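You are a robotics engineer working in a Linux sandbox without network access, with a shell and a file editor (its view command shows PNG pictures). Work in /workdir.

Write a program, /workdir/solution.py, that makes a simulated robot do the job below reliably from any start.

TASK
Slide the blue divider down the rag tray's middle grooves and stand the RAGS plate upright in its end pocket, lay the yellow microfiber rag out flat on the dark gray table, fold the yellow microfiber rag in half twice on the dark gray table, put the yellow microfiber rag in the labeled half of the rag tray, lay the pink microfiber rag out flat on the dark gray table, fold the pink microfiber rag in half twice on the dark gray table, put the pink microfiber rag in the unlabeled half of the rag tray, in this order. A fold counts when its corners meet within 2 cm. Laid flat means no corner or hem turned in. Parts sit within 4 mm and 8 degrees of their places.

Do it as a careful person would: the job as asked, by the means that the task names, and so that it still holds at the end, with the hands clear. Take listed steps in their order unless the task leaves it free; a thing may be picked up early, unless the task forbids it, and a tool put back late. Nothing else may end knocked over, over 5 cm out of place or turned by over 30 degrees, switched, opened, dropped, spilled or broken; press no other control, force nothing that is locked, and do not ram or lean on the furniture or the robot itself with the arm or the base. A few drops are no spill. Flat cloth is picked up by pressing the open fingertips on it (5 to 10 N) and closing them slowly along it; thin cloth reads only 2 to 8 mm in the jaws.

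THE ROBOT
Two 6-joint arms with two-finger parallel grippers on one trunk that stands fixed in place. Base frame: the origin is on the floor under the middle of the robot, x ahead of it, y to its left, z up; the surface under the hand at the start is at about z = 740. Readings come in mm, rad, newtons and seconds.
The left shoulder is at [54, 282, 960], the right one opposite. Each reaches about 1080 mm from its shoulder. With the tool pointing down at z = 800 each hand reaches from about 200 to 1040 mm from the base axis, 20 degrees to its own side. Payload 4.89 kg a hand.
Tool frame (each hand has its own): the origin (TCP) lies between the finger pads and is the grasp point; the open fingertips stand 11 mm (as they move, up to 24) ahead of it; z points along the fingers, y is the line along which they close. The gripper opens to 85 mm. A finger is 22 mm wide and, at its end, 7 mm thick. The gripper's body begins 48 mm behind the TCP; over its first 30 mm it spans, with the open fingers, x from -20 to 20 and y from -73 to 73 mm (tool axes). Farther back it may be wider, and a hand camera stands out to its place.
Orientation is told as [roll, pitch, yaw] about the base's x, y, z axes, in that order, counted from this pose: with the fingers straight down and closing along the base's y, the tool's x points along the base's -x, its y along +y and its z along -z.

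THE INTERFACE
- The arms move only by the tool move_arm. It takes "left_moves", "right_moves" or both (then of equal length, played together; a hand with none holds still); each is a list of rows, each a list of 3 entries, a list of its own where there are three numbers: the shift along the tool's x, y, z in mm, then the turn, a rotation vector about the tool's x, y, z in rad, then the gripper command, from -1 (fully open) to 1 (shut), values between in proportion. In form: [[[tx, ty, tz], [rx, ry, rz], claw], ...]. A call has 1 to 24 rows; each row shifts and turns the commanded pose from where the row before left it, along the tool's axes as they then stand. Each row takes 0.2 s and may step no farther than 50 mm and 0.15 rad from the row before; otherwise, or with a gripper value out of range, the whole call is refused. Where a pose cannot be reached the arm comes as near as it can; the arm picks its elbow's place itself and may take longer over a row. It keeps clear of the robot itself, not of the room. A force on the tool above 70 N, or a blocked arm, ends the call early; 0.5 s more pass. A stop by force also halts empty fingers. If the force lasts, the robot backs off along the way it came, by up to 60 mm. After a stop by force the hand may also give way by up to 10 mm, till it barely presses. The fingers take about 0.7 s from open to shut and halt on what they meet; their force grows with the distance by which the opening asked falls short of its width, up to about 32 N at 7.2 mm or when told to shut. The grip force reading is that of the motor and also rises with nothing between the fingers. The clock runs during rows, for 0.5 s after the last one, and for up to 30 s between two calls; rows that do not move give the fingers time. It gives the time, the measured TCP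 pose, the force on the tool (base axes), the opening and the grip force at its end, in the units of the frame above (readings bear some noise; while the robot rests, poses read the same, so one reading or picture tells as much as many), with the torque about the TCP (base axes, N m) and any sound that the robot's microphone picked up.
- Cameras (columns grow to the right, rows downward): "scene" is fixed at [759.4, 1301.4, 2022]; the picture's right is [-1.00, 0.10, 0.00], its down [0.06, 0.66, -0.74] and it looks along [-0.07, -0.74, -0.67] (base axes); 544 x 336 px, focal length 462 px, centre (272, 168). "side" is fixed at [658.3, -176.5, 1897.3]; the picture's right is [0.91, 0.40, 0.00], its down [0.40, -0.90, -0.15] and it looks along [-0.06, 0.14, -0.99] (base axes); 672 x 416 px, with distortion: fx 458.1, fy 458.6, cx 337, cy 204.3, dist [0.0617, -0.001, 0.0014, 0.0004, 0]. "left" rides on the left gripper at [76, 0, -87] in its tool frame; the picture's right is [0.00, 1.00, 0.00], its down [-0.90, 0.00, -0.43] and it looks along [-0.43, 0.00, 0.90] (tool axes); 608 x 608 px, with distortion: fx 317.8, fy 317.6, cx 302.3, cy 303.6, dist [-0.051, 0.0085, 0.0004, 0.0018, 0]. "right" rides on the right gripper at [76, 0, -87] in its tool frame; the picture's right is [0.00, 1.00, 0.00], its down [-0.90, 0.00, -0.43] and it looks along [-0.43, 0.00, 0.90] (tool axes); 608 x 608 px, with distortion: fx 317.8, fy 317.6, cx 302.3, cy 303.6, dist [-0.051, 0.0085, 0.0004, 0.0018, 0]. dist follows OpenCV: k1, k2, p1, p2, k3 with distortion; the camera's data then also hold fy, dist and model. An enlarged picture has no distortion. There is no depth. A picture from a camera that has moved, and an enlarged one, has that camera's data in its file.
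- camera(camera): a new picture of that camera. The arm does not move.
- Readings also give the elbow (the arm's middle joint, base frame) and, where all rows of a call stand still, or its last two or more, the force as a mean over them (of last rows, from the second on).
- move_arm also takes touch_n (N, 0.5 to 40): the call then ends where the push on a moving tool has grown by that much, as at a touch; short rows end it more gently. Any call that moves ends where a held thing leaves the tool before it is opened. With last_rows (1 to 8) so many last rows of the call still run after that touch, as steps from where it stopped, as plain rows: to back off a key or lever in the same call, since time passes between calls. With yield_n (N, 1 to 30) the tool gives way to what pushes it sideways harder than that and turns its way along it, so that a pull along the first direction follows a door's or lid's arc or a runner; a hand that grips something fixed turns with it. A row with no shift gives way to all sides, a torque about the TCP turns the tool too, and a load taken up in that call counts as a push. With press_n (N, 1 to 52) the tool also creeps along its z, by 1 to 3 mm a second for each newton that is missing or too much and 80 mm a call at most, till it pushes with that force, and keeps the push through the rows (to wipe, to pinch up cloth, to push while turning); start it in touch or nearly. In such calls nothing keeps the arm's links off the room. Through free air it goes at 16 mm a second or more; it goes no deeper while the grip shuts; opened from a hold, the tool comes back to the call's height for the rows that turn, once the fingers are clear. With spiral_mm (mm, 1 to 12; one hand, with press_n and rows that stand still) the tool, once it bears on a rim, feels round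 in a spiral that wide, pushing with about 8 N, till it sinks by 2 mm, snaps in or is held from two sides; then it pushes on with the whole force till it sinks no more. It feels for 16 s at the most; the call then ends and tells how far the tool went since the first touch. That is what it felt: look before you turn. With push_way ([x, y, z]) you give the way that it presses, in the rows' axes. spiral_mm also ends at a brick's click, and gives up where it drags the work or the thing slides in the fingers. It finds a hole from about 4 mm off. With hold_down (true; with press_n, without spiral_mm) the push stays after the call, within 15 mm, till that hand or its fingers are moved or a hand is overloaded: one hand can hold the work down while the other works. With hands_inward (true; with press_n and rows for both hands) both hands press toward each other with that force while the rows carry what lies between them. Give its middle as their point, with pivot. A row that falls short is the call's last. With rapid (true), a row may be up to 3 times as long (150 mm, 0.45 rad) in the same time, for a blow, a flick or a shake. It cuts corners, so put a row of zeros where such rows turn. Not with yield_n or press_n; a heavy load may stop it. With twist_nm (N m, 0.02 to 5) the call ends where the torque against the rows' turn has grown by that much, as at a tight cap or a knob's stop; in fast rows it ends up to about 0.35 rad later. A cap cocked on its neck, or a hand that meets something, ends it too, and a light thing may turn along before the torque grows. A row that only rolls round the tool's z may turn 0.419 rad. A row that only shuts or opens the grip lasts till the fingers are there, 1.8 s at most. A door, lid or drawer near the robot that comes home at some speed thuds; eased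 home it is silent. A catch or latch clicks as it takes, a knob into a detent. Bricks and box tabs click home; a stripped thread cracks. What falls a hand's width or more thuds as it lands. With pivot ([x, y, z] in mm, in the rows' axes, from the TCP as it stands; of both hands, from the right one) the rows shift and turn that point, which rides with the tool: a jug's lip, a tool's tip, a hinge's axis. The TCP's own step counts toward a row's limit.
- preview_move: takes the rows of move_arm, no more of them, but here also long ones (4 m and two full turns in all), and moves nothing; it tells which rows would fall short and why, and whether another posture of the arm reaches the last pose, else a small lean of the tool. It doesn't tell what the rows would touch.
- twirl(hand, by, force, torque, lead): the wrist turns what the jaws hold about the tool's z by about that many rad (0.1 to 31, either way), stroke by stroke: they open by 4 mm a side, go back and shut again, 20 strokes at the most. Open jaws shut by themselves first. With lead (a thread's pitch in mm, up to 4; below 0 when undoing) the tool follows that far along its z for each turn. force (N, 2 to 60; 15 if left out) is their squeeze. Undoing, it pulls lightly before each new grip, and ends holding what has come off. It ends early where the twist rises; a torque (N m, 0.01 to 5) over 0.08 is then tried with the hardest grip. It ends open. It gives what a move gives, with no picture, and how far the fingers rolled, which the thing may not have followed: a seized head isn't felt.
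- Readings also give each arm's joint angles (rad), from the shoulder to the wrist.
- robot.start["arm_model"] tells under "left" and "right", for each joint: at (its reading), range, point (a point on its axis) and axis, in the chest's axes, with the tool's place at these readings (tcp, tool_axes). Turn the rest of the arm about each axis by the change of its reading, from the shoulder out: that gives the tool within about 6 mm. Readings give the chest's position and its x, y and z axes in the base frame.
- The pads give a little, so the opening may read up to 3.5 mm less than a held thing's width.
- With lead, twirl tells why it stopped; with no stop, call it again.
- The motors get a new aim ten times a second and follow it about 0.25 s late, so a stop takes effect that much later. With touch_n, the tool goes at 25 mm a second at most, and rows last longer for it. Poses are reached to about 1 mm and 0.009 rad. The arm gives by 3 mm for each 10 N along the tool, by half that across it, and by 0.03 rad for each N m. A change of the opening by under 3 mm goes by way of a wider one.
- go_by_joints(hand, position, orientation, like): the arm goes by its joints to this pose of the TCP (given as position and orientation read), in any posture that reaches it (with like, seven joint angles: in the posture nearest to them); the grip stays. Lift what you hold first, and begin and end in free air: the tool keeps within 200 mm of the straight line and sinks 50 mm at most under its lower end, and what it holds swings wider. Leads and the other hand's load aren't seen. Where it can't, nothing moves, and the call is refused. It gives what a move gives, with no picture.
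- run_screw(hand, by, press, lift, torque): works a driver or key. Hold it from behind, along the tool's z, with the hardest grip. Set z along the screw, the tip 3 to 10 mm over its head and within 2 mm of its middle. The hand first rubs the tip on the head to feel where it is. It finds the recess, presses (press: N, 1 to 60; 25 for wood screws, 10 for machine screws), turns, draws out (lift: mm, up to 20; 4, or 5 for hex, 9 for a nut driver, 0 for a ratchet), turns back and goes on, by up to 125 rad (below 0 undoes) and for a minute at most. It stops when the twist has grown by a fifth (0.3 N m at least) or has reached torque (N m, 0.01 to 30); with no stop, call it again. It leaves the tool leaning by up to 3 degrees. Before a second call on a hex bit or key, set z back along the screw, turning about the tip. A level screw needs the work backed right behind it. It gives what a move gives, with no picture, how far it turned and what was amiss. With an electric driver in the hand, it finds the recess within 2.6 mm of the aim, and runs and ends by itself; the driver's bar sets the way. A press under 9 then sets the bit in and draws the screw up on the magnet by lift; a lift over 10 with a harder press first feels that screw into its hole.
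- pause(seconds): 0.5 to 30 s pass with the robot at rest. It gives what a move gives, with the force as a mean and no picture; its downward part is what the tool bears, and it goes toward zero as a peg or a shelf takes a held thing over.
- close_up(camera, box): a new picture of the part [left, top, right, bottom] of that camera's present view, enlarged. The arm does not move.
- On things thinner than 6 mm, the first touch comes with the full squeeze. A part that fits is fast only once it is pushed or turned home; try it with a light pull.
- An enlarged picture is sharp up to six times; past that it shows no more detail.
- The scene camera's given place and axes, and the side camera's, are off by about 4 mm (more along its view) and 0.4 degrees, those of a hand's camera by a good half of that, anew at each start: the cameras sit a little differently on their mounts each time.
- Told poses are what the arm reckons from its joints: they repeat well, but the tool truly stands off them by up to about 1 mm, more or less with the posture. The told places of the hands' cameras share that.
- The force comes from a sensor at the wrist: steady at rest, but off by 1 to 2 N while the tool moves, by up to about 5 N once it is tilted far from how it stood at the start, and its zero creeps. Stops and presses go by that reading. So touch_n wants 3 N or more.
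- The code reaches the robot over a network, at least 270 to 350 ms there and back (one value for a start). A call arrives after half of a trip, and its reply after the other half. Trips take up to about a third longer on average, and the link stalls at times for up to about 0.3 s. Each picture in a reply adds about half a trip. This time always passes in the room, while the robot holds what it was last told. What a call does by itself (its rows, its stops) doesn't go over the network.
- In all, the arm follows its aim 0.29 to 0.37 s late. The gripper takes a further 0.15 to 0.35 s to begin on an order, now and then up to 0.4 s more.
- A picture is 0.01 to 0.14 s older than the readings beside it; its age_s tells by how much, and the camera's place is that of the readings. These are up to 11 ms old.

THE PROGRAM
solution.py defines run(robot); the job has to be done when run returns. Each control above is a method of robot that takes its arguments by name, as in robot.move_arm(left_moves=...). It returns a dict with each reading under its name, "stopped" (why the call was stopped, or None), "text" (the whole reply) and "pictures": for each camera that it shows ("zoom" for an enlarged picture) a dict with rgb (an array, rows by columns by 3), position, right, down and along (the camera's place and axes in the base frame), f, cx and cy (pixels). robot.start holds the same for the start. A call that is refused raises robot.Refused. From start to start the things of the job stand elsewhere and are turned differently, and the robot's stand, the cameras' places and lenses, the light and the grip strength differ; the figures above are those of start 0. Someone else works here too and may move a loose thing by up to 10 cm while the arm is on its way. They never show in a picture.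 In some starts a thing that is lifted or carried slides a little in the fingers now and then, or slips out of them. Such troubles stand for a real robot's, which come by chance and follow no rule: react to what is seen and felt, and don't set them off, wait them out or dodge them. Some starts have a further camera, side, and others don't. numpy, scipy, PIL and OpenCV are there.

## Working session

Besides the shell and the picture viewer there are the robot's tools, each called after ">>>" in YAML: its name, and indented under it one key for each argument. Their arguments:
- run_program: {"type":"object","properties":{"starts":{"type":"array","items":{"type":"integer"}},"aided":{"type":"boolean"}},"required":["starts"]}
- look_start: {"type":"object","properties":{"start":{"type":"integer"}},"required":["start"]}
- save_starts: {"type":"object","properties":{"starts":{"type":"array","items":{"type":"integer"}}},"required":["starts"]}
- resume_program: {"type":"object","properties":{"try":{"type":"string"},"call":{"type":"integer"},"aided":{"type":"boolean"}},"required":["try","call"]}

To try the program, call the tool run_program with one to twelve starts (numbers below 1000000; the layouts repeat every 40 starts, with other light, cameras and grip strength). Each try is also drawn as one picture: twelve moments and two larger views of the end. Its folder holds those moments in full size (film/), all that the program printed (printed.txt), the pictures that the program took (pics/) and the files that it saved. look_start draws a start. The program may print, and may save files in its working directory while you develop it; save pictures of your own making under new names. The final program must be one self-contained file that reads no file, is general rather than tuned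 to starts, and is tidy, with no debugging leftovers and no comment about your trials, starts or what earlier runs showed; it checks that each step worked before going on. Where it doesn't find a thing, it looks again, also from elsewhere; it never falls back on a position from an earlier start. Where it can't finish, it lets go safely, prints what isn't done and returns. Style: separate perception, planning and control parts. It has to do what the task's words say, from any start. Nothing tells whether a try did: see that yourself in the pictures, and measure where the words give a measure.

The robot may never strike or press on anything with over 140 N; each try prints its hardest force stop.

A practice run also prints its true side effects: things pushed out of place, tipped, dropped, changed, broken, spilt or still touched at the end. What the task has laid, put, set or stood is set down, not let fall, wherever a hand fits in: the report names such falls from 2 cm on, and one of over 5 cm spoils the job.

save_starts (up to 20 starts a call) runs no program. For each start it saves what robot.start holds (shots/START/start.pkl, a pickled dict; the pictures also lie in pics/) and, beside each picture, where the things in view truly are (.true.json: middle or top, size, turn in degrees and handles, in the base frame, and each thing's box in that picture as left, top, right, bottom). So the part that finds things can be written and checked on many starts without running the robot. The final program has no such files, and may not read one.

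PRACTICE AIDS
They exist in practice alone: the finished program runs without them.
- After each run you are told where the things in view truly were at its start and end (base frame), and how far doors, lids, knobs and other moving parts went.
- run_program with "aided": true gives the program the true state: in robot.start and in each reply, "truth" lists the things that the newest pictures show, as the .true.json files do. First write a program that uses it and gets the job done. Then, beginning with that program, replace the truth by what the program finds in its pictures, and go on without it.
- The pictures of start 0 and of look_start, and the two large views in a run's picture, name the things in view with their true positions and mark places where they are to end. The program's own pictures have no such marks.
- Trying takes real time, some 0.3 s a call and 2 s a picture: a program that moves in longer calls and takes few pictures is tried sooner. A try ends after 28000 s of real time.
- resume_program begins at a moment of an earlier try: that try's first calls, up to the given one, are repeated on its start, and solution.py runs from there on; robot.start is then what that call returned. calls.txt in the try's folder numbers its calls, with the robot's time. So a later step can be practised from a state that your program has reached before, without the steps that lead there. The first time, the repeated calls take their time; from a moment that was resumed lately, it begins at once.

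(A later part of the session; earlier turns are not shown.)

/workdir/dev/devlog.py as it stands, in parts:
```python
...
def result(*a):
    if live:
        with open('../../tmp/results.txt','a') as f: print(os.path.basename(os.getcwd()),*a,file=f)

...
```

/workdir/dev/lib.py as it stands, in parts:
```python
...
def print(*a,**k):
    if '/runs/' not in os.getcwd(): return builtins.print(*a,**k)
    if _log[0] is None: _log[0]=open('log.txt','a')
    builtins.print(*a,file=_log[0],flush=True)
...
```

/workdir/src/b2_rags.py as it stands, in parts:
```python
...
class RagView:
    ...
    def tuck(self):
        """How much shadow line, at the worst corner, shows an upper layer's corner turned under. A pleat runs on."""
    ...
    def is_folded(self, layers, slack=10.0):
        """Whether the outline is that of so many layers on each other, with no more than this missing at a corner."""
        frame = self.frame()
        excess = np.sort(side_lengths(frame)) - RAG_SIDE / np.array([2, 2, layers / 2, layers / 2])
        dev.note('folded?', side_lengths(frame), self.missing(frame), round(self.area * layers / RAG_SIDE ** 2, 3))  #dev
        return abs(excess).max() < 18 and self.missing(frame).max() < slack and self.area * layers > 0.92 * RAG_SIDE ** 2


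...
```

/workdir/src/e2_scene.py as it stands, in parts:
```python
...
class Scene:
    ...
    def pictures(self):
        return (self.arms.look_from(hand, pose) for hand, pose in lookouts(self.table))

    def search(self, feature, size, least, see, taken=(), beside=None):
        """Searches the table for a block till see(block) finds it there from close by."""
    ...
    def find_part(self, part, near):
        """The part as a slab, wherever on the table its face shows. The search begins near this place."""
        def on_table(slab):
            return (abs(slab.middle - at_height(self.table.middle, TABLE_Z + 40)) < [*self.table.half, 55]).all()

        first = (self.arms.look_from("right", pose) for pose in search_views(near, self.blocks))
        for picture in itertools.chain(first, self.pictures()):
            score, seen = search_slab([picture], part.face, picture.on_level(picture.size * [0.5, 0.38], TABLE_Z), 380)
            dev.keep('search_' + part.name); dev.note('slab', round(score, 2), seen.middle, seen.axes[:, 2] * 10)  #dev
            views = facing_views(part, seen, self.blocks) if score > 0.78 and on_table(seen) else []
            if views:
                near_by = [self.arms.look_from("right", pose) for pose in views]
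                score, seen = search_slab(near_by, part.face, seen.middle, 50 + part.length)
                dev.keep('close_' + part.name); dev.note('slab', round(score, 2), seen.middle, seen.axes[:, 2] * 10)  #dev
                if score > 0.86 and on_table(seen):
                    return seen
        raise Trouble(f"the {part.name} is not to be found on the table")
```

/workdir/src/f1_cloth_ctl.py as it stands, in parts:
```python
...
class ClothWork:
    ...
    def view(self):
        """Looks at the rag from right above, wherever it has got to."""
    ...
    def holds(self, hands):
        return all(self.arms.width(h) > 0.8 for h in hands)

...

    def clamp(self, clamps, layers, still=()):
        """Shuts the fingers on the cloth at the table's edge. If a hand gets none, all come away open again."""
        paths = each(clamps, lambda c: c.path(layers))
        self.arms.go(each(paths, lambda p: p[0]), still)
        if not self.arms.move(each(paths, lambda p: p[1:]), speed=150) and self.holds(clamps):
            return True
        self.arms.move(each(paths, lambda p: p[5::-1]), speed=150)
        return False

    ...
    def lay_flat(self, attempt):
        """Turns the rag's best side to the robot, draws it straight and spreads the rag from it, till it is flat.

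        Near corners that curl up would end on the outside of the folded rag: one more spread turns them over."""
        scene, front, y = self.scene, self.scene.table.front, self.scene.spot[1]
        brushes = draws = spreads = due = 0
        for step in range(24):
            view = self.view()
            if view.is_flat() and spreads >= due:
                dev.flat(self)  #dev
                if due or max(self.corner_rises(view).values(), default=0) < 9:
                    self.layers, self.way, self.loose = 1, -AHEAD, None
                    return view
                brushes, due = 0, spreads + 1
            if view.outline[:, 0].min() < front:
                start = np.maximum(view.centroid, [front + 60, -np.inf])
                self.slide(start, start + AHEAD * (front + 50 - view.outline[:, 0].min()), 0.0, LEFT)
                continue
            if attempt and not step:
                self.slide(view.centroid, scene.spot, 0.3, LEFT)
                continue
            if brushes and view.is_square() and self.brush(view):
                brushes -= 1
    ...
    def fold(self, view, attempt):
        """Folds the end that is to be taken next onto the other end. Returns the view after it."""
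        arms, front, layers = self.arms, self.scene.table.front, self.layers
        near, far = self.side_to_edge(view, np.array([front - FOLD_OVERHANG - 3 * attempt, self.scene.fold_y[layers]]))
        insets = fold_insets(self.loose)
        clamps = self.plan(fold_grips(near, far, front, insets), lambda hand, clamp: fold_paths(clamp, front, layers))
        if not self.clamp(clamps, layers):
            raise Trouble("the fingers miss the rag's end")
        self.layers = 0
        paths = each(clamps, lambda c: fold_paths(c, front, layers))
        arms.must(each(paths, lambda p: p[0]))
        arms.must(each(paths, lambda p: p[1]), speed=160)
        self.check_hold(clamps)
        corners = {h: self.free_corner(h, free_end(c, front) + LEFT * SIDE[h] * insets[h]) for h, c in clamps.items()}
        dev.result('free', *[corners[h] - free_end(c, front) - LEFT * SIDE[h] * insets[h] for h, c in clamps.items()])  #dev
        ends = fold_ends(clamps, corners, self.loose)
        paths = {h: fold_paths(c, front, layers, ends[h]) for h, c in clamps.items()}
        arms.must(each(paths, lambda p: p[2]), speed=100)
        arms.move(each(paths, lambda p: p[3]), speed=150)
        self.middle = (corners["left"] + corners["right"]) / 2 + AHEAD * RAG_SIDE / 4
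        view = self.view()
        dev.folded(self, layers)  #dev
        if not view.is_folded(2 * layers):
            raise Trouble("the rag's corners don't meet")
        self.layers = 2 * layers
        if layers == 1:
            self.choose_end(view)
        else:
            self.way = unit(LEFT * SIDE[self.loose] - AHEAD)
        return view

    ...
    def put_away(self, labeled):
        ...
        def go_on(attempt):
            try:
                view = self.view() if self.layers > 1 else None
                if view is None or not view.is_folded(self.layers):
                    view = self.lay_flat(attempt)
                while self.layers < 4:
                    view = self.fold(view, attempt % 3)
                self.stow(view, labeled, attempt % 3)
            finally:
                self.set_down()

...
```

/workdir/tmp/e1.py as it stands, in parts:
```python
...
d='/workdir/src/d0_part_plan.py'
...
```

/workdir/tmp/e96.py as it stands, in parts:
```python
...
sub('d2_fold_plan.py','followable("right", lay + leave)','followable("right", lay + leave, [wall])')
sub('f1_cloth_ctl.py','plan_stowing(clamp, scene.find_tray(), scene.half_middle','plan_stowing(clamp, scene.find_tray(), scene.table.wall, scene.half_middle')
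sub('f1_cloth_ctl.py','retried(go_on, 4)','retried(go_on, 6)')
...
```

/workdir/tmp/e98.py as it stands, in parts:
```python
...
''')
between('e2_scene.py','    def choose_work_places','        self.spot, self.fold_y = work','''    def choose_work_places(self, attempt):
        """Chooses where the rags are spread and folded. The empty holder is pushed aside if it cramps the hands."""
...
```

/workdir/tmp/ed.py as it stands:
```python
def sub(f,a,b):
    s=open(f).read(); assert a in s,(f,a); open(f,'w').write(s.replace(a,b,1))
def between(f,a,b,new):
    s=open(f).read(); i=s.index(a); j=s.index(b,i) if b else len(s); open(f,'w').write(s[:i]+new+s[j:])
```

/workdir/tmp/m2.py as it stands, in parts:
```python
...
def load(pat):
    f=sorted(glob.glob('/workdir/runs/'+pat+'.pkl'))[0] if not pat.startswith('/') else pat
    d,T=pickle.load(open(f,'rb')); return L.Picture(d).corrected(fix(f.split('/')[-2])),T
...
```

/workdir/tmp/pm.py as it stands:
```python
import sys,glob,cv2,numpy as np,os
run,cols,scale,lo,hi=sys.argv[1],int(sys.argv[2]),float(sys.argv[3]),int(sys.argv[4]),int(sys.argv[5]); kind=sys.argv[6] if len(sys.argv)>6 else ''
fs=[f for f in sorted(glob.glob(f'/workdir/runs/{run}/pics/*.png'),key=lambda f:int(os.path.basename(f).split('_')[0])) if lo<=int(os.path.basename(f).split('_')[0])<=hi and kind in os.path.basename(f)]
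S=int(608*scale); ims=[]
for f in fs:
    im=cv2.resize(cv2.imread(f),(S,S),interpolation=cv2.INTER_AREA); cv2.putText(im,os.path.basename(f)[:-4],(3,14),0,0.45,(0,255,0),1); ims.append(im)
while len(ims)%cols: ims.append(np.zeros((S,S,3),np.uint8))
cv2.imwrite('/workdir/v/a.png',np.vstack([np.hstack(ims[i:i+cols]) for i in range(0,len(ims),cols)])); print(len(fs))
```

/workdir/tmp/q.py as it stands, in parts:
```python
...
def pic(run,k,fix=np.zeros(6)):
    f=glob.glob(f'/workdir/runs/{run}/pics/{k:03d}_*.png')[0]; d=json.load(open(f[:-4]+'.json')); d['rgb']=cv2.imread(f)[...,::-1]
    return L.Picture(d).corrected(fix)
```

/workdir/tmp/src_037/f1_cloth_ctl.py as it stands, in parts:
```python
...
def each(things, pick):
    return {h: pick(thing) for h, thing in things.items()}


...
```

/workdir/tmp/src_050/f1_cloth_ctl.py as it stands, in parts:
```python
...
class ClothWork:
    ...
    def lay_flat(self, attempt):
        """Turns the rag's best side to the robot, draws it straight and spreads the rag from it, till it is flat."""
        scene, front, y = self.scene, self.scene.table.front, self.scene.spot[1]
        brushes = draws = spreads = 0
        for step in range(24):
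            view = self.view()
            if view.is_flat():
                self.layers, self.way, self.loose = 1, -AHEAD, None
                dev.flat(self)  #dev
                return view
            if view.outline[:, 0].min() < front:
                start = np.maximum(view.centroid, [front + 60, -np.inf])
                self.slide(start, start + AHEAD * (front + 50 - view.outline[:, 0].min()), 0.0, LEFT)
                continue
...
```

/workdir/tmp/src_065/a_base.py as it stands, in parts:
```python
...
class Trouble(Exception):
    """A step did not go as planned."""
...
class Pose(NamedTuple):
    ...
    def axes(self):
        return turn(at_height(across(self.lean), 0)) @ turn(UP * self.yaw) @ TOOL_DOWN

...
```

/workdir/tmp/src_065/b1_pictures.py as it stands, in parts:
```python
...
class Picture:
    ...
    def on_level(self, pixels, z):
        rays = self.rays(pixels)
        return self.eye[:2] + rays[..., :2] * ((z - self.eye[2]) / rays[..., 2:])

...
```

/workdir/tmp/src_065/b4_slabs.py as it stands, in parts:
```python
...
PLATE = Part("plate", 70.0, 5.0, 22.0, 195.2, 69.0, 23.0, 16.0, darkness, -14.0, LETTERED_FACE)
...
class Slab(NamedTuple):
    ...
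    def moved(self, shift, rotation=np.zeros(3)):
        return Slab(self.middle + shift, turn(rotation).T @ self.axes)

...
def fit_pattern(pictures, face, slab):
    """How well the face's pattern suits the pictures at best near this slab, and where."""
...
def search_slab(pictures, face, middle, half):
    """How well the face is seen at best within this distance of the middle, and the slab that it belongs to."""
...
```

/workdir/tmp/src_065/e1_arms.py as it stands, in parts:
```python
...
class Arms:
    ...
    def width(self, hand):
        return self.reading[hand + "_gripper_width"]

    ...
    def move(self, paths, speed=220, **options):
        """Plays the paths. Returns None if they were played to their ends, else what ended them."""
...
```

View /workdir/v/a.png

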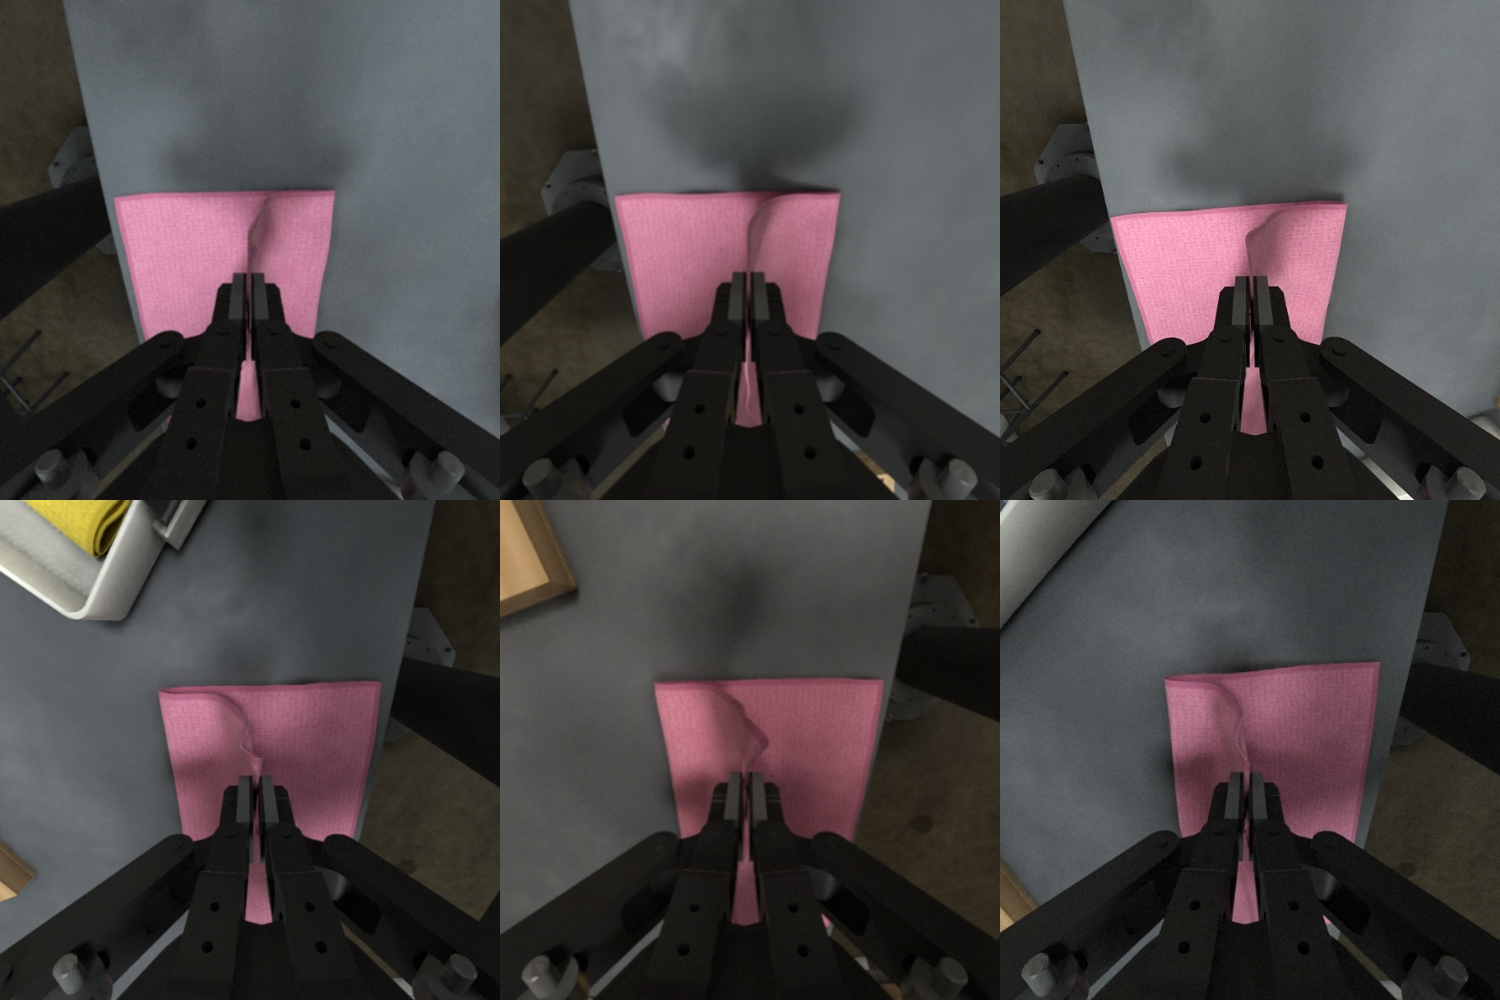

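```bash
cd /workdir/tmp; cat > q10.py <<'E'
import pickle,re,glob,os,collections
R={r[0]:r for r in pickle.load(open('q8.pkl','rb'))}
rows=[]
for f in sorted(glob.glob('/workdir/runs/0[4-6]*/log.txt')):
    run=f.split('/')[-2].replace('_start','/'); ws=[]
    for l in open(f):
        if re.search(r'\] fold:\d+',l): 
            w=[float(x) for x in re.findall(r' w([\d.]+)',l)]
            if len(w)==2 and max(w)<10: ws.append(w)
        m=re.match(r'TOP \d+ (\d+_fold_[YP])',l)
        if m:
            r=R.get(run+'/'+m[1])
            if r and r[1]==2 and ws: rows.append((max(ws[-2]),ws[0],ws[-2],round(r[2],1),r[0]))
            ws=[]
print(len(rows),sorted(collections.Counter(r[0] for r in rows).items()))
for r in sorted(rows,key=lambda r:-r[0]):
    if r[0]>2.2 or r[3]>2: print(r)
E
python3 q10.py; python3 pm.py 067_start34 16 0.155 0 500
```

```text
208Traceback (most recent call last):
  File "/workdir/tmp/q10.py", line 13, in <module>
    if r and r[1]==2 and ws: rows.append((max(ws[-2]),ws[0],ws[-2],round(r[2],1),r[0]))
                                              ~~^^^^
IndexError: list index out of range
```

View /workdir/v/a.png

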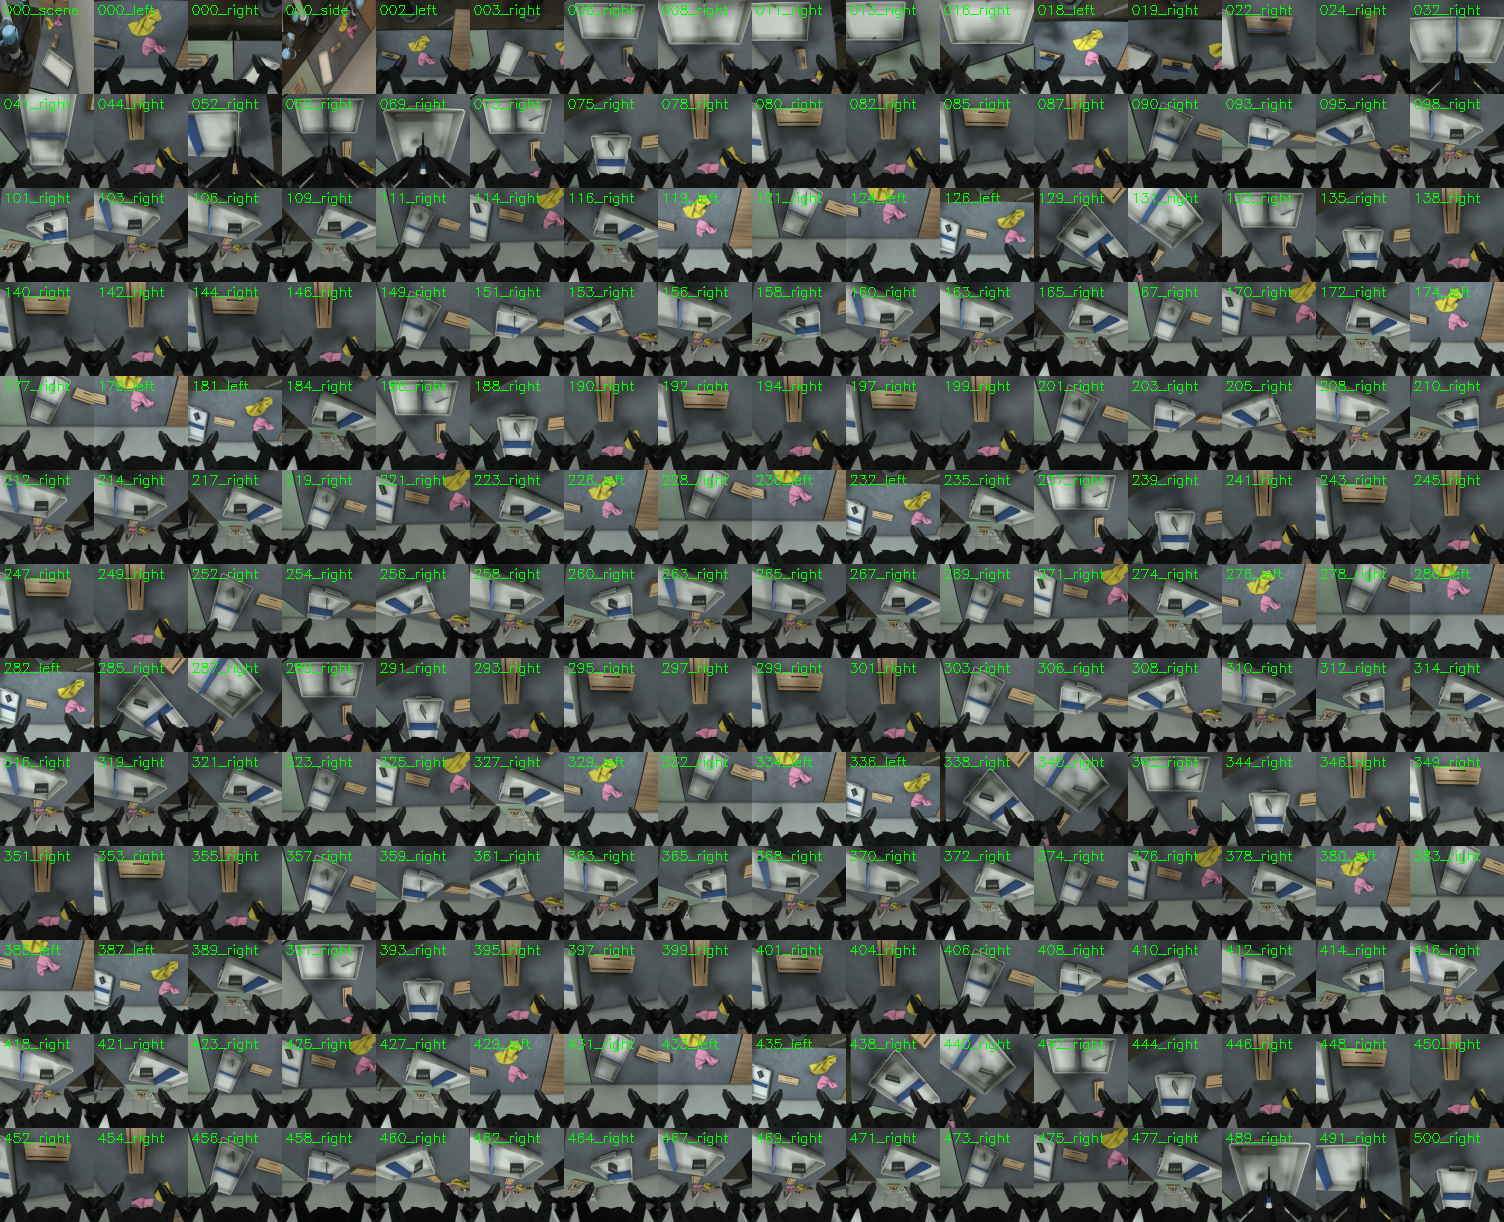

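```bash
cd /workdir/tmp; sed -i 's/and ws: rows/and len(ws)>1: rows/' q10.py; python3 q10.py; cat ../src/b4_slabs.py; python3 pm.py 067_start34 4 0.62 90 116
```

```text
109 [(1.5, 18), (1.6, 19), (1.7, 9), (1.9, 17), (2.0, 18), (2.1, 7), (2.2, 2), (2.3, 2), (2.4, 6), (2.5, 1), (2.7, 1), (2.9, 1), (7.1, 1), (8.0, 1), (8.4, 3), (8.7, 1), (8.8, 1), (9.9, 1)]
(9.9, [9.9, 2.0], [9.9, 2.0], np.float64(0.2), '051/202/68_fold_P')
(8.8, [8.8, 1.5], [8.8, 1.5], np.float64(-0.0), '043/98/16_fold_Y')
(8.7, [2.1, 8.7], [2.1, 8.7], np.float64(0.0), '048/217/50_fold_P')
(8.4, [2.0, 8.4], [2.0, 8.4], np.float64(0.0), '048/174/21_fold_Y')
(8.4, [8.4, 2.0], [8.4, 2.0], np.float64(0.0), '051/174/104_fold_P')
(8.4, [2.4, 8.4], [2.4, 8.4], np.float64(7.4), '051/245/57_fold_P')
(8.0, [8.0, 1.6], [8.0, 1.6], np.float64(0.1), '064/66/49_fold_P')
(7.1, [1.5, 7.1], [1.5, 7.1], np.float64(0.6), '048/202/21_fold_Y')
(2.9, [2.9, 2.2], [2.9, 2.2], np.float64(0.0), '044/165/46_fold_P')
(2.7, [2.7, 1.7], [2.7, 1.7], np.float64(0.0), '044/166/43_fold_P')
(2.5, [2.5, 2.2], [2.5, 2.2], np.float64(0.0), '048/201/49_fold_P')
(2.4, [2.4, 2.0], [2.4, 2.0], np.float64(1.4), '044/172/26_fold_Y')
(2.4, [2.0, 2.4], [2.0, 2.4], np.float64(10.4), '044/172/47_fold_P')
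(2.4, [1.6, 2.4], [1.6, 2.4], np.float64(0.0), '048/204/38_fold_Y')
(2.4, [2.4, 1.6], [2.4, 1.6], np.float64(0.8), '051/204/64_fold_P')
(2.4, [2.4, 1.5], [2.4, 1.5], np.float64(2.0), '051/247/58_fold_P')
(2.4, [1.6, 2.4], [1.6, 2.4], np.float64(5.4), '064/60/45_fold_P')
(2.3, [1.7, 2.3], [1.7, 2.3], np.float64(0.0), '043/45/14_fold_P')
(2.3, [2.1, 2.3], [2.1, 2.3], np.float64(11.3), '053/21/26_fold_Y')
(1.9, [1.9, 1.5], [1.9, 1.5], np.float64(5.0), '044/168/42_fold_P')
(1.9, [1.9, 1.6], [1.9, 1.6], np.float64(9.9), '053/26/63_fold_P')
(1.9, [1.5, 1.9], [1.5, 1.9], np.float64(6.6), '053/28/48_fold_P')


# ---------------------------------------------------------------- perception: the flat parts

PART_HEIGHT = 58.0
CAMERA_AHEAD = 76.0
LETTERING = """
...+..+..........++..........+####+......+#####+..
#########+......####.......+########....#########.
####++####......####+.....+###+.+####..+###...###.
##+.....##+....+#####.....###.....###..+##+....++.
##+.....###....##+.##....+##+..........+###+......
##+....+##+....##..##+...###............######+...
##########....+##..+##...###....#####....+#######.
#########.....###++###...+##....#####+......+####+
###..+##+.....########+..+##+.....+##+.........###
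##+...+##....+#########...###......##+.+##.....###
##+....###...##+.....##+..+###+.++###+.+###+++###+
##+.....##+..##......###...#########+...#########.
+#......+#+..#+......+#+.....#####+......++####+..
"""


class Face(NamedTuple):
    """What tells a part's face: a pattern in this feature, with a pixel for each mm, so far above its middle."""
    pattern: np.ndarray
    feature: Callable
    above: float


BLUE_FACE = Face(np.pad(np.ones((58, 188), np.float32), 10), blueness, 0.0)
LETTERED_FACE = Face(np.pad(np.float32([[".+#".index(c) for c in row] for row in LETTERING.split()]), 5), light_strokes, 10.0)


class Part(NamedTuple):
    """A flat part: where it stands in the holder, where it goes along the tray, and how deep it is gripped.

    If it stops by `catch` or more over its place, it has caught on an edge; by less, it has slid in the fingers.
    `feature` tells it from the tray; its tint, of `least_tint` or more, tells it from the holder."""
    name: str
    length: float
    thickness: float
    in_holder: float
    in_tray: float
    seat_top: float
    grip: float
    catch: float
    feature: Callable
    least_tint: float
    face: Face

    def upright(self, middle, angle, top):
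        return Block(middle[:2], angle, np.array([self.length, self.thickness, top]))

    def standing(self, holder):
        return self.upright(holder.world([0, self.in_holder, 0]), holder.angle, 64.0)

    def seated(self, tray):
        return self.upright(tray.world([self.in_tray, 0, 0]), tray.angle - np.pi / 2, self.seat_top)


DIVIDER = Part("divider", 188.0, 4.0, -22.0, 0.0, 61.0, 28.0, 32.0, coldness, 20.0, BLUE_FACE)
PLATE = Part("plate", 70.0, 5.0, 22.0, 195.2, 69.0, 23.0, 16.0, darkness, -14.0, LETTERED_FACE)


def measure_standing(picture, part, expected):
    """The upright part's exact place, against the holder's wood; None if it isn't there."""
    block = measure_block(picture, tint, expected)
    top = block and block.world([[[along * part.length, 0, block.size[2]] for along in np.linspace(-0.4, 0.4, 20)]])
    return block if block and np.median(tint(picture.colours(top))) > part.least_tint else None


def offset_in_hand(picture, part, pose):
    """How far along the tool's x an upright part sits off the fingers, by its end against the tray's floor."""
    top = tip_reach(part.thickness) - part.grip
    offsets, depth = np.arange(-15, 15, 0.2), top if part.length / 2 > CAMERA_AHEAD else top + PART_HEIGHT
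    points = np.array([[[part.length / 2 + x, y, depth] for x in offsets] for y in (-0.7, 0, 0.7)])
    profile = picture.colours(pose.point + points @ pose.axes.T, part.feature(picture.rgb)).mean(0)
    return offsets[0] + 0.2 * steepest_drops(profile[None], 2.0)[0][0]


class Slab(NamedTuple):
    """A flat part in any position: the middle of the face that shows, and the ways along it, up it and out of it."""
    middle: np.ndarray
    axes: np.ndarray

    @classmethod
    def level(cls, middle, height, angle):
        return cls(at_height(middle, TABLE_Z + height), turn(UP * angle).T)

    @property
    def angle(self):
        return heading(self.axes[0])

    def world(self, points):
        return self.middle + np.asarray(points, float) @ self.axes[:2]

    def moved(self, shift, rotation=np.zeros(3)):
        return Slab(self.middle + shift, turn(rotation).T @ self.axes)

    def corners(self, part):
        return self.world(rectangle(np.zeros(2), 0, part.length, PART_HEIGHT))


def plane_grid(size, grain):
    """Points of a plane in rows and columns as in a picture, about its origin."""
    rows, columns = np.indices(size) - (np.array(size)[:, None, None] - 1) / 2
    return np.stack([columns, -rows], -1) * grain


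def fit_pattern(pictures, face, slab):
    """How well the face's pattern suits the pictures at best near this slab, and where."""
    grid, images = plane_grid(face.pattern.shape, 1.0), [face.feature(picture.rgb) for picture in pictures]

    def standard(patch, blur):
        patch = cv2.GaussianBlur(patch, (0, 0), blur)
        return ((patch - patch.mean()) / np.hypot(patch.std(), 1e-3)).ravel() / np.sqrt(2 * patch.size)

    def misfit(x, wanted, blur):
        points = slab.moved(x[:3], x[3:] / 50).world(grid)
        patches = [ndimage.map_coordinates(image, picture.pixels(points).T[::-1], float, order=1).T
                   for picture, image in zip(pictures, images)]
        return np.hstack([standard(patch, blur) - wanted for patch in patches])

    x = np.zeros(6)
    for blur in (2.5, 0.8):
        fit = optimize.least_squares(misfit, x, args=(standard(face.pattern, blur), blur), max_nfev=15)
        x = fit.x
    return 1 - 2 * fit.cost / len(pictures), slab.moved(x[:3], x[3:] / 50)


def match_level(picture, face, middle, half, height):
    """The level slab at this height, within this distance of the middle, that looks most like the face's pattern."""
    grain, image, matches = 1.5, face.feature(picture.rgb), []
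    pattern = cv2.resize(face.pattern, None, fx=1 / grain, fy=1 / grain, interpolation=cv2.INTER_AREA)
    grid = plane_grid([int(2 * half / grain)] * 2, grain)
    dither = np.float32(6 * (-1) ** np.indices(grid.shape[:2]).sum(0))
    for angle in np.arange(0, 2 * np.pi, 0.12):
        level = Slab.level(middle, height, angle)
        score = cv2.matchTemplate(picture.colours(level.world(grid), image) + dither, pattern, cv2.TM_CCOEFF_NORMED)
        at = np.array(np.unravel_index(score.argmax(), score.shape)) + np.array(pattern.shape) // 2
        matches.append((score.max(), level._replace(middle=level.world(grid[tuple(at)]))))
    return max(matches, key=lambda match: match[0])[1]


def search_slab(pictures, face, middle, half):
    """How well the face is seen at best within this distance of the middle, and the slab that it belongs to."""
    first = pictures[0]
    tilts = [[tilt, 0, 0] for tilt in (0, 0.8, -0.8, 1.5, -1.5)] + [[0, tilt, 0] for tilt in (1.5, -1.5)]
    guesses = [level.moved(0, np.array(tilt))
               for level in (match_level(first, face, middle, half, height) for height in (6, 33, 60)) for tilt in tilts]
    score, slab = max((fit_pattern([first], face, guess) for guess in guesses
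                       if guess.axes[2] @ (first.eye - guess.middle) > 0), key=lambda fit: fit[0])
    score, slab = fit_pattern(pictures, face, slab)
    slab = slab.moved(-slab.axes[1] * face.above)
    return score, slab if slab.axes[2] @ (first.eye - slab.middle) > 0 else slab.moved(0, np.array([0, np.pi, 0]))
11
```

View /workdir/v/a.png

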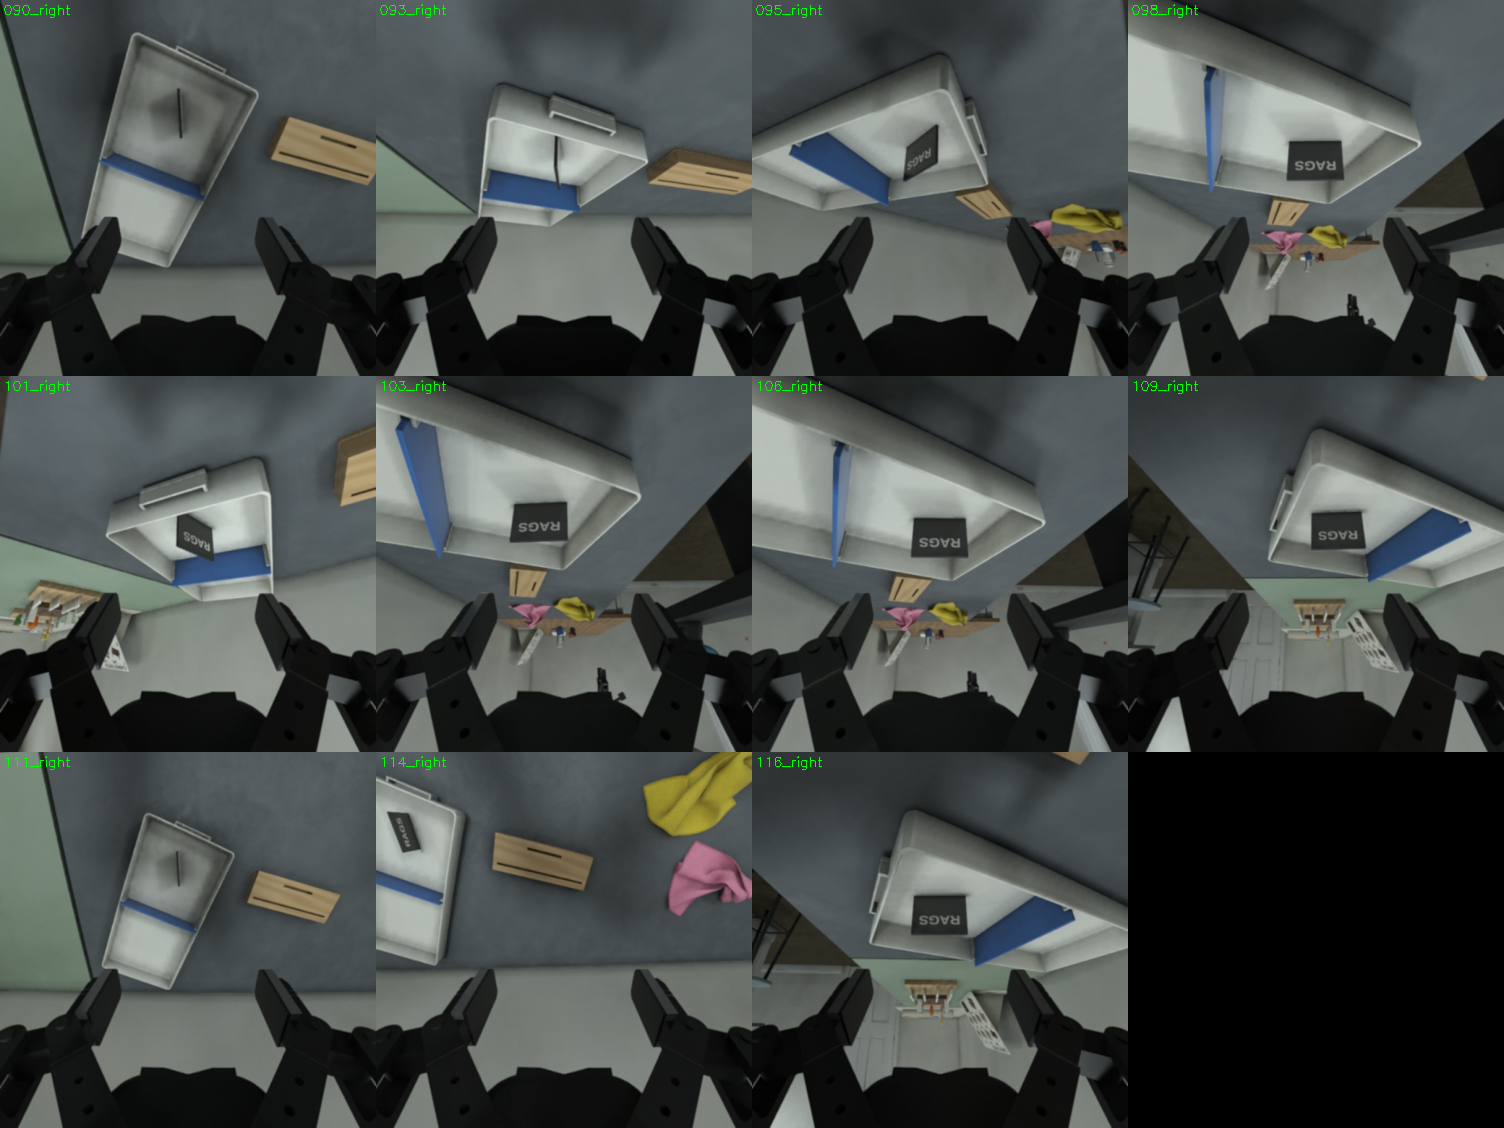

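```bash
cd /workdir/tmp; grep -n "def search_views" -A45 ../src/d3_fallen_plan.py; cat > q11.py <<'E'
from q import *
import time
R='067_start34'
for a,b in ((95,98),(103,106),(114,116),(101,103)):
    p=pic(R,a); t=time.time()
    s,seen=L.search_slab([p],L.PLATE.face,p.on_level(p.size*[0.5,0.38],740),380); print(a,round(s,3),seen.middle,seen.axes[2],seen.axes[1])
    q=pic(R,b)
    s2,s2n=L.search_slab([q],L.PLATE.face,seen.middle,120); print('   ',b,round(s2,3),s2n.middle,s2n.axes[2],s2n.axes[1])
    g=seen.moved(seen.axes[1]*10)
    s3,s3n=L.fit_pattern([q],L.PLATE.face,g); print('    seeded',round(s3,3),s3n.middle,s3n.axes[2])
    s3,s3n=L.fit_pattern([p,q],L.PLATE.face,g); print('    both',round(s3,3),s3n.middle,s3n.axes[2],time.time()-t)
E
python3 q11.py
```

```text
20:def search_views(near, blocks):
21-    """Viewpoints that show a part near this place, whether it lies or stands."""
22-    ways = direction(np.array([0, 1, -1, 2, -2]) * np.pi / 4)
23-    return [overhead("right", at_height(near, TABLE_Z), 280, 0.0), *side_views(at_height(near, TABLE_Z + 50), ways, blocks)]
24-
25-
26-def facing_views(part, slab, blocks):
27-    """Viewpoints from which one of the slab's faces is seen well."""
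28-    if slab.axes[2, 2] < 0.6:
29-        ways = direction(heading(-slab.axes[2]) + np.array([0, 0.5, -0.5, np.pi, np.pi + 0.5, np.pi - 0.5]))
30-        return side_views(slab.middle, ways, blocks)[:1]
31-    views = ([viewpoint("right", slab.middle, 60 + 0.8 * part.length, yaw + slew) for slew in (0, 0.4, -0.4)]
32-             for yaw in both_ways(slab.axes[0]))
33-    return [max(poses, key=lambda pose: within_reach("right", pose)) for poses in views]
34-
35-
36-def top_first(slab, holder):
37-    """The divider's long edges look alike. Its top is the higher one, or, toppled, the one farther from the holder."""
38-    return slab if slab.axes[1] @ at_height(0.3 * unit(slab.middle[:2] - holder.middle), 1) > 0 else slab.moved(0, UP * np.pi)
39-
40-
41-def righting_path(part, slab, along, yaw):
42-    """Open fingers go over the top edge of a part that leans, and raise it about its foot till it stands."""
43-    tilt, way = np.arccos(slab.axes[1, 2]), unit(slab.axes[1, :2])
44-    foot = slab.world([along, -PART_HEIGHT / 2]) - slab.axes[2] * part.thickness / 2
45-
46-    def pose(angle, slack, rows):
47-        top = PART_HEIGHT * direction(np.pi / 2 - angle)
48-        tip = top * np.interp(angle, [0, 1], [1 - part.grip / PART_HEIGHT, 0.68])
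49-        opening = top[0] - tip[0] + part.thickness / np.cos(angle) + slack
50-        return tips_at(foot[:2] + way * (top[0] + tip[0]) / 2, foot[2] - TABLE_Z + tip[1], yaw, UPRIGHT, opening, rows)
51-
52-    first = pose(tilt, 20, 8)
53-    return [aloft("right", first.raised(45), TABLE_Z), first, *(pose(angle, 4, 3) for angle in np.linspace(tilt, 0, 5))]
54-
55-
56-def plan_righting(part, slab, blocks):
57-    """The righting path nearest to the part's middle for which the hand has room; None if the part lies too flat."""
58-    if slab.axes[1, 2] < 0.5:
59-        return None
60-    paths = (righting_path(part, slab, share * (part.length - 70), yaw)
61-             for share in (0, 0.3, -0.3, 0.45, -0.45, 0.6, -0.6) for yaw in both_ways(across(direction(slab.angle))))
62-    return next((path for path in paths if followable("right", path, blocks)), None)
63-
64-
65-class Pinch(NamedTuple):
95 0.906 [ 674.66 -352.91  771.76] [ 0.04 -1.    0.02] [0.01 0.02 1.  ]
    98 0.603 [ 582.42 -373.32  742.2 ] [0.22 0.61 0.76] [-0.41 -0.65  0.64]
    seeded 0.967 [ 675.35 -354.58  782.69] [ 0.07 -1.    0.03]
    both 0.935 [ 675.16 -352.38  781.41] [ 0.04 -1.    0.03] 7.5966877937316895
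103 0.965 [ 674.57 -355.01  772.86] [ 0.06 -1.    0.02] [0.03 0.02 1.  ]
    106 0.604 [ 513.54 -261.77  647.57] [0.36 0.46 0.81] [ 0.15 -0.89  0.44]
    seeded 0.965 [ 675.54 -354.41  782.6 ] [ 0.08 -1.    0.03]
    both 0.959 [ 675.2  -352.69  781.47] [ 0.05 -1.    0.04] 7.211775779724121
114 0.875 [ 674.12 -343.88  774.31] [-0.03  1.    0.05] [ 0.02 -0.05  1.  ]
    116 0.632 [ 576.99 -423.14  757.01] [-0.74  0.45  0.51] [-0.56  0.03 -0.83]
    seeded 0.963 [ 676.54 -346.    782.87] [-0.07  1.    0.01]
    both 0.828 [ 675.69 -344.96  783.47] [-0.06  1.    0.06] 7.433281421661377
101 0.633 [ 812.53 -594.59  735.49] [-0.16  0.26  0.95] [ 0.17  0.96 -0.24]
    103 0.51 [ 772.2  -472.26  754.05] [0.23 0.59 0.77] [ 0.35  0.69 -0.63]
    seeded 0.5 [ 814.2  -585.02  733.12] [-0.16  0.26  0.95]
    both 0.566 [ 796.36 -564.06  742.79] [-0.17  0.22  0.96] 5.727998971939087
```

```bash
cd /workdir; cat > tmp/e100.py <<'E'
from ed import *
between('b4_slabs.py','def search_slab','    score, slab = max(','''def search_slab(pictures, face, middle, half, earlier=None):
    """How well the face is seen at best within this distance of the middle, and the slab that it belongs to."""
    first = pictures[0]
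    tilts = [[tilt, 0, 0] for tilt in (0, 0.8, -0.8, 1.5, -1.5)] + [[0, tilt, 0] for tilt in (1.5, -1.5)]
    guesses = [level.moved(0, np.array(tilt))
               for level in (match_level(first, face, middle, half, height) for height in (6, 33, 60)) for tilt in tilts]
    if earlier is not None:
        guesses += [earlier.moved(earlier.axes[1] * face.above, np.array([0, flip, 0])) for flip in (0, np.pi)]
''')
sub('e2_scene.py','seen.middle, 50 + part.length)','seen.middle, 50 + part.length, seen)')
sub('f1_cloth_ctl.py','''    def clamp(self, clamps, layers, still=()):
        """Shuts the fingers on the cloth at the table's edge. If a hand gets none, all come away open again."""
''','''    def clamp(self, clamps, layers, still=(), single=False):
        """Shuts the fingers on the cloth at the table's edge. If a hand gets none, all come away open again.

        With single, they also do if a hand has two layers, as of a corner that is turned under."""
''')
sub('f1_cloth_ctl.py','''        if not self.arms.move(each(paths, lambda p: p[1:]), speed=150) and self.holds(clamps):
            return True
''','''        stopped = self.arms.move(each(paths, lambda p: p[1:]), speed=150)
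        doubled = single and any(2.25 < self.arms.width(h) < 3.5 for h in clamps)
        if not stopped and not doubled and self.holds(clamps):
            return True
''')
sub('f1_cloth_ctl.py','''FOLD_OVERHANG - 3 * attempt, self''','''FOLD_OVERHANG - self.more_overhang, self''')
sub('f1_cloth_ctl.py','''        if not self.clamp(clamps, layers):
            raise Trouble("the fingers miss the rag's end")
''','''        if not self.clamp(clamps, layers, single=layers == 1 and not attempt):
            raise Trouble("the fingers don't get the rag's end flat between them")
''')
sub('f1_cloth_ctl.py','FOLD_OVERHANG - self.more_overhang, self','FOLD_OVERHANG - 3 * (attempt % 3), self')
sub('f1_cloth_ctl.py','self.fold(view, attempt % 3)','self.fold(view, attempt)')
sub('f1_cloth_ctl.py','''        if not view.is_folded(2 * layers):
''','''        dev.result('tuck', round(view.tuck(), 1))  #dev
        if not view.is_folded(2 * layers) or (layers == 2 and view.tuck() > 3):
''')
sub('f1_cloth_ctl.py','''        brushes = draws = spreads = due = 0
''','''        brushes = draws = spreads = 0
        due, turned_over = int(self.layers == 1), False
''')
sub('f1_cloth_ctl.py','''                if due or max(''','''                if turned_over or max(''')
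sub('f1_cloth_ctl.py','''                brushes, due = 0, spreads + 1
''','''                brushes, due, turned_over = 0, spreads + 1, True
''')
sub('f1_cloth_ctl.py','''        Near corners that curl up would end on the outside of the folded rag: one more spread turns them over."""''','''        Near corners that curl up would end on the outside of the folded rag: one more spread turns them over.
        A flat rag whose end could not be clamped is turned over too."""''')
E
cd src; PYTHONPATH=../tmp python3 ../tmp/e100.py; cd ..; grep -n "def fold" -A12 src/f1_cloth_ctl.py | cut -c1-140; python3 build.py; python3 dev/lint.py; cd tmp; cat > q11.py <<'E'
from q import *
R='067_start34'
for a,b in ((95,98),(114,116)):
    p=pic(R,a)
    s,seen=L.search_slab([p],L.PLATE.face,p.on_level(p.size*[0.5,0.38],740),380)
    s2,s2n=L.search_slab([pic(R,b)],L.PLATE.face,seen.middle,120,seen); print('   ',b,round(s2,3),s2n.middle,s2n.axes[2],s2n.axes[1])
E
python3 q11.py
```

```text
252:    def fold(self, view, attempt):
253-        """Folds the end that is to be taken next onto the other end. Returns the view after it."""
254-        arms, front, layers = self.arms, self.scene.table.front, self.layers
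255-        near, far = self.side_to_edge(view, np.array([front - FOLD_OVERHANG - 3 * (attempt % 3), self.scene.fold_y[layers]]))
256-        insets = fold_insets(self.loose)
257-        clamps = self.plan(fold_grips(near, far, front, insets), lambda hand, clamp: fold_paths(clamp, front, layers))
258-        if not self.clamp(clamps, layers, single=layers == 1 and not attempt):
259-            raise Trouble("the fingers don't get the rag's end flat between them")
260-        self.layers = 0
261-        paths = each(clamps, lambda c: fold_paths(c, front, layers))
262-        arms.must(each(paths, lambda p: p[0]))
263-        arms.must(each(paths, lambda p: p[1]), speed=160)
264-        self.check_hold(clamps)
2498 lines
undefined {}
unused ['pixel']
attrs set()
    98 0.967 [ 675.09 -354.85  772.7 ] [ 0.07 -1.    0.03] [0.03 0.03 1.  ]
    116 0.963 [ 676.77 -345.87  772.86] [-0.07  1.    0.01] [-0.02 -0.01  1.  ]
```

```bash
cd /workdir; python3 - <<'E'
import subprocess,cv2,numpy as np
ims=[]
for r in (36,38):
    subprocess.run(['python3','tmp/pm.py',f'067_start{r}','19','0.135','20','2000']); ims.append(cv2.imread('v/a.png'))
cv2.imwrite('v/a.png',np.vstack(ims))
E
```

```text
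118
123
```

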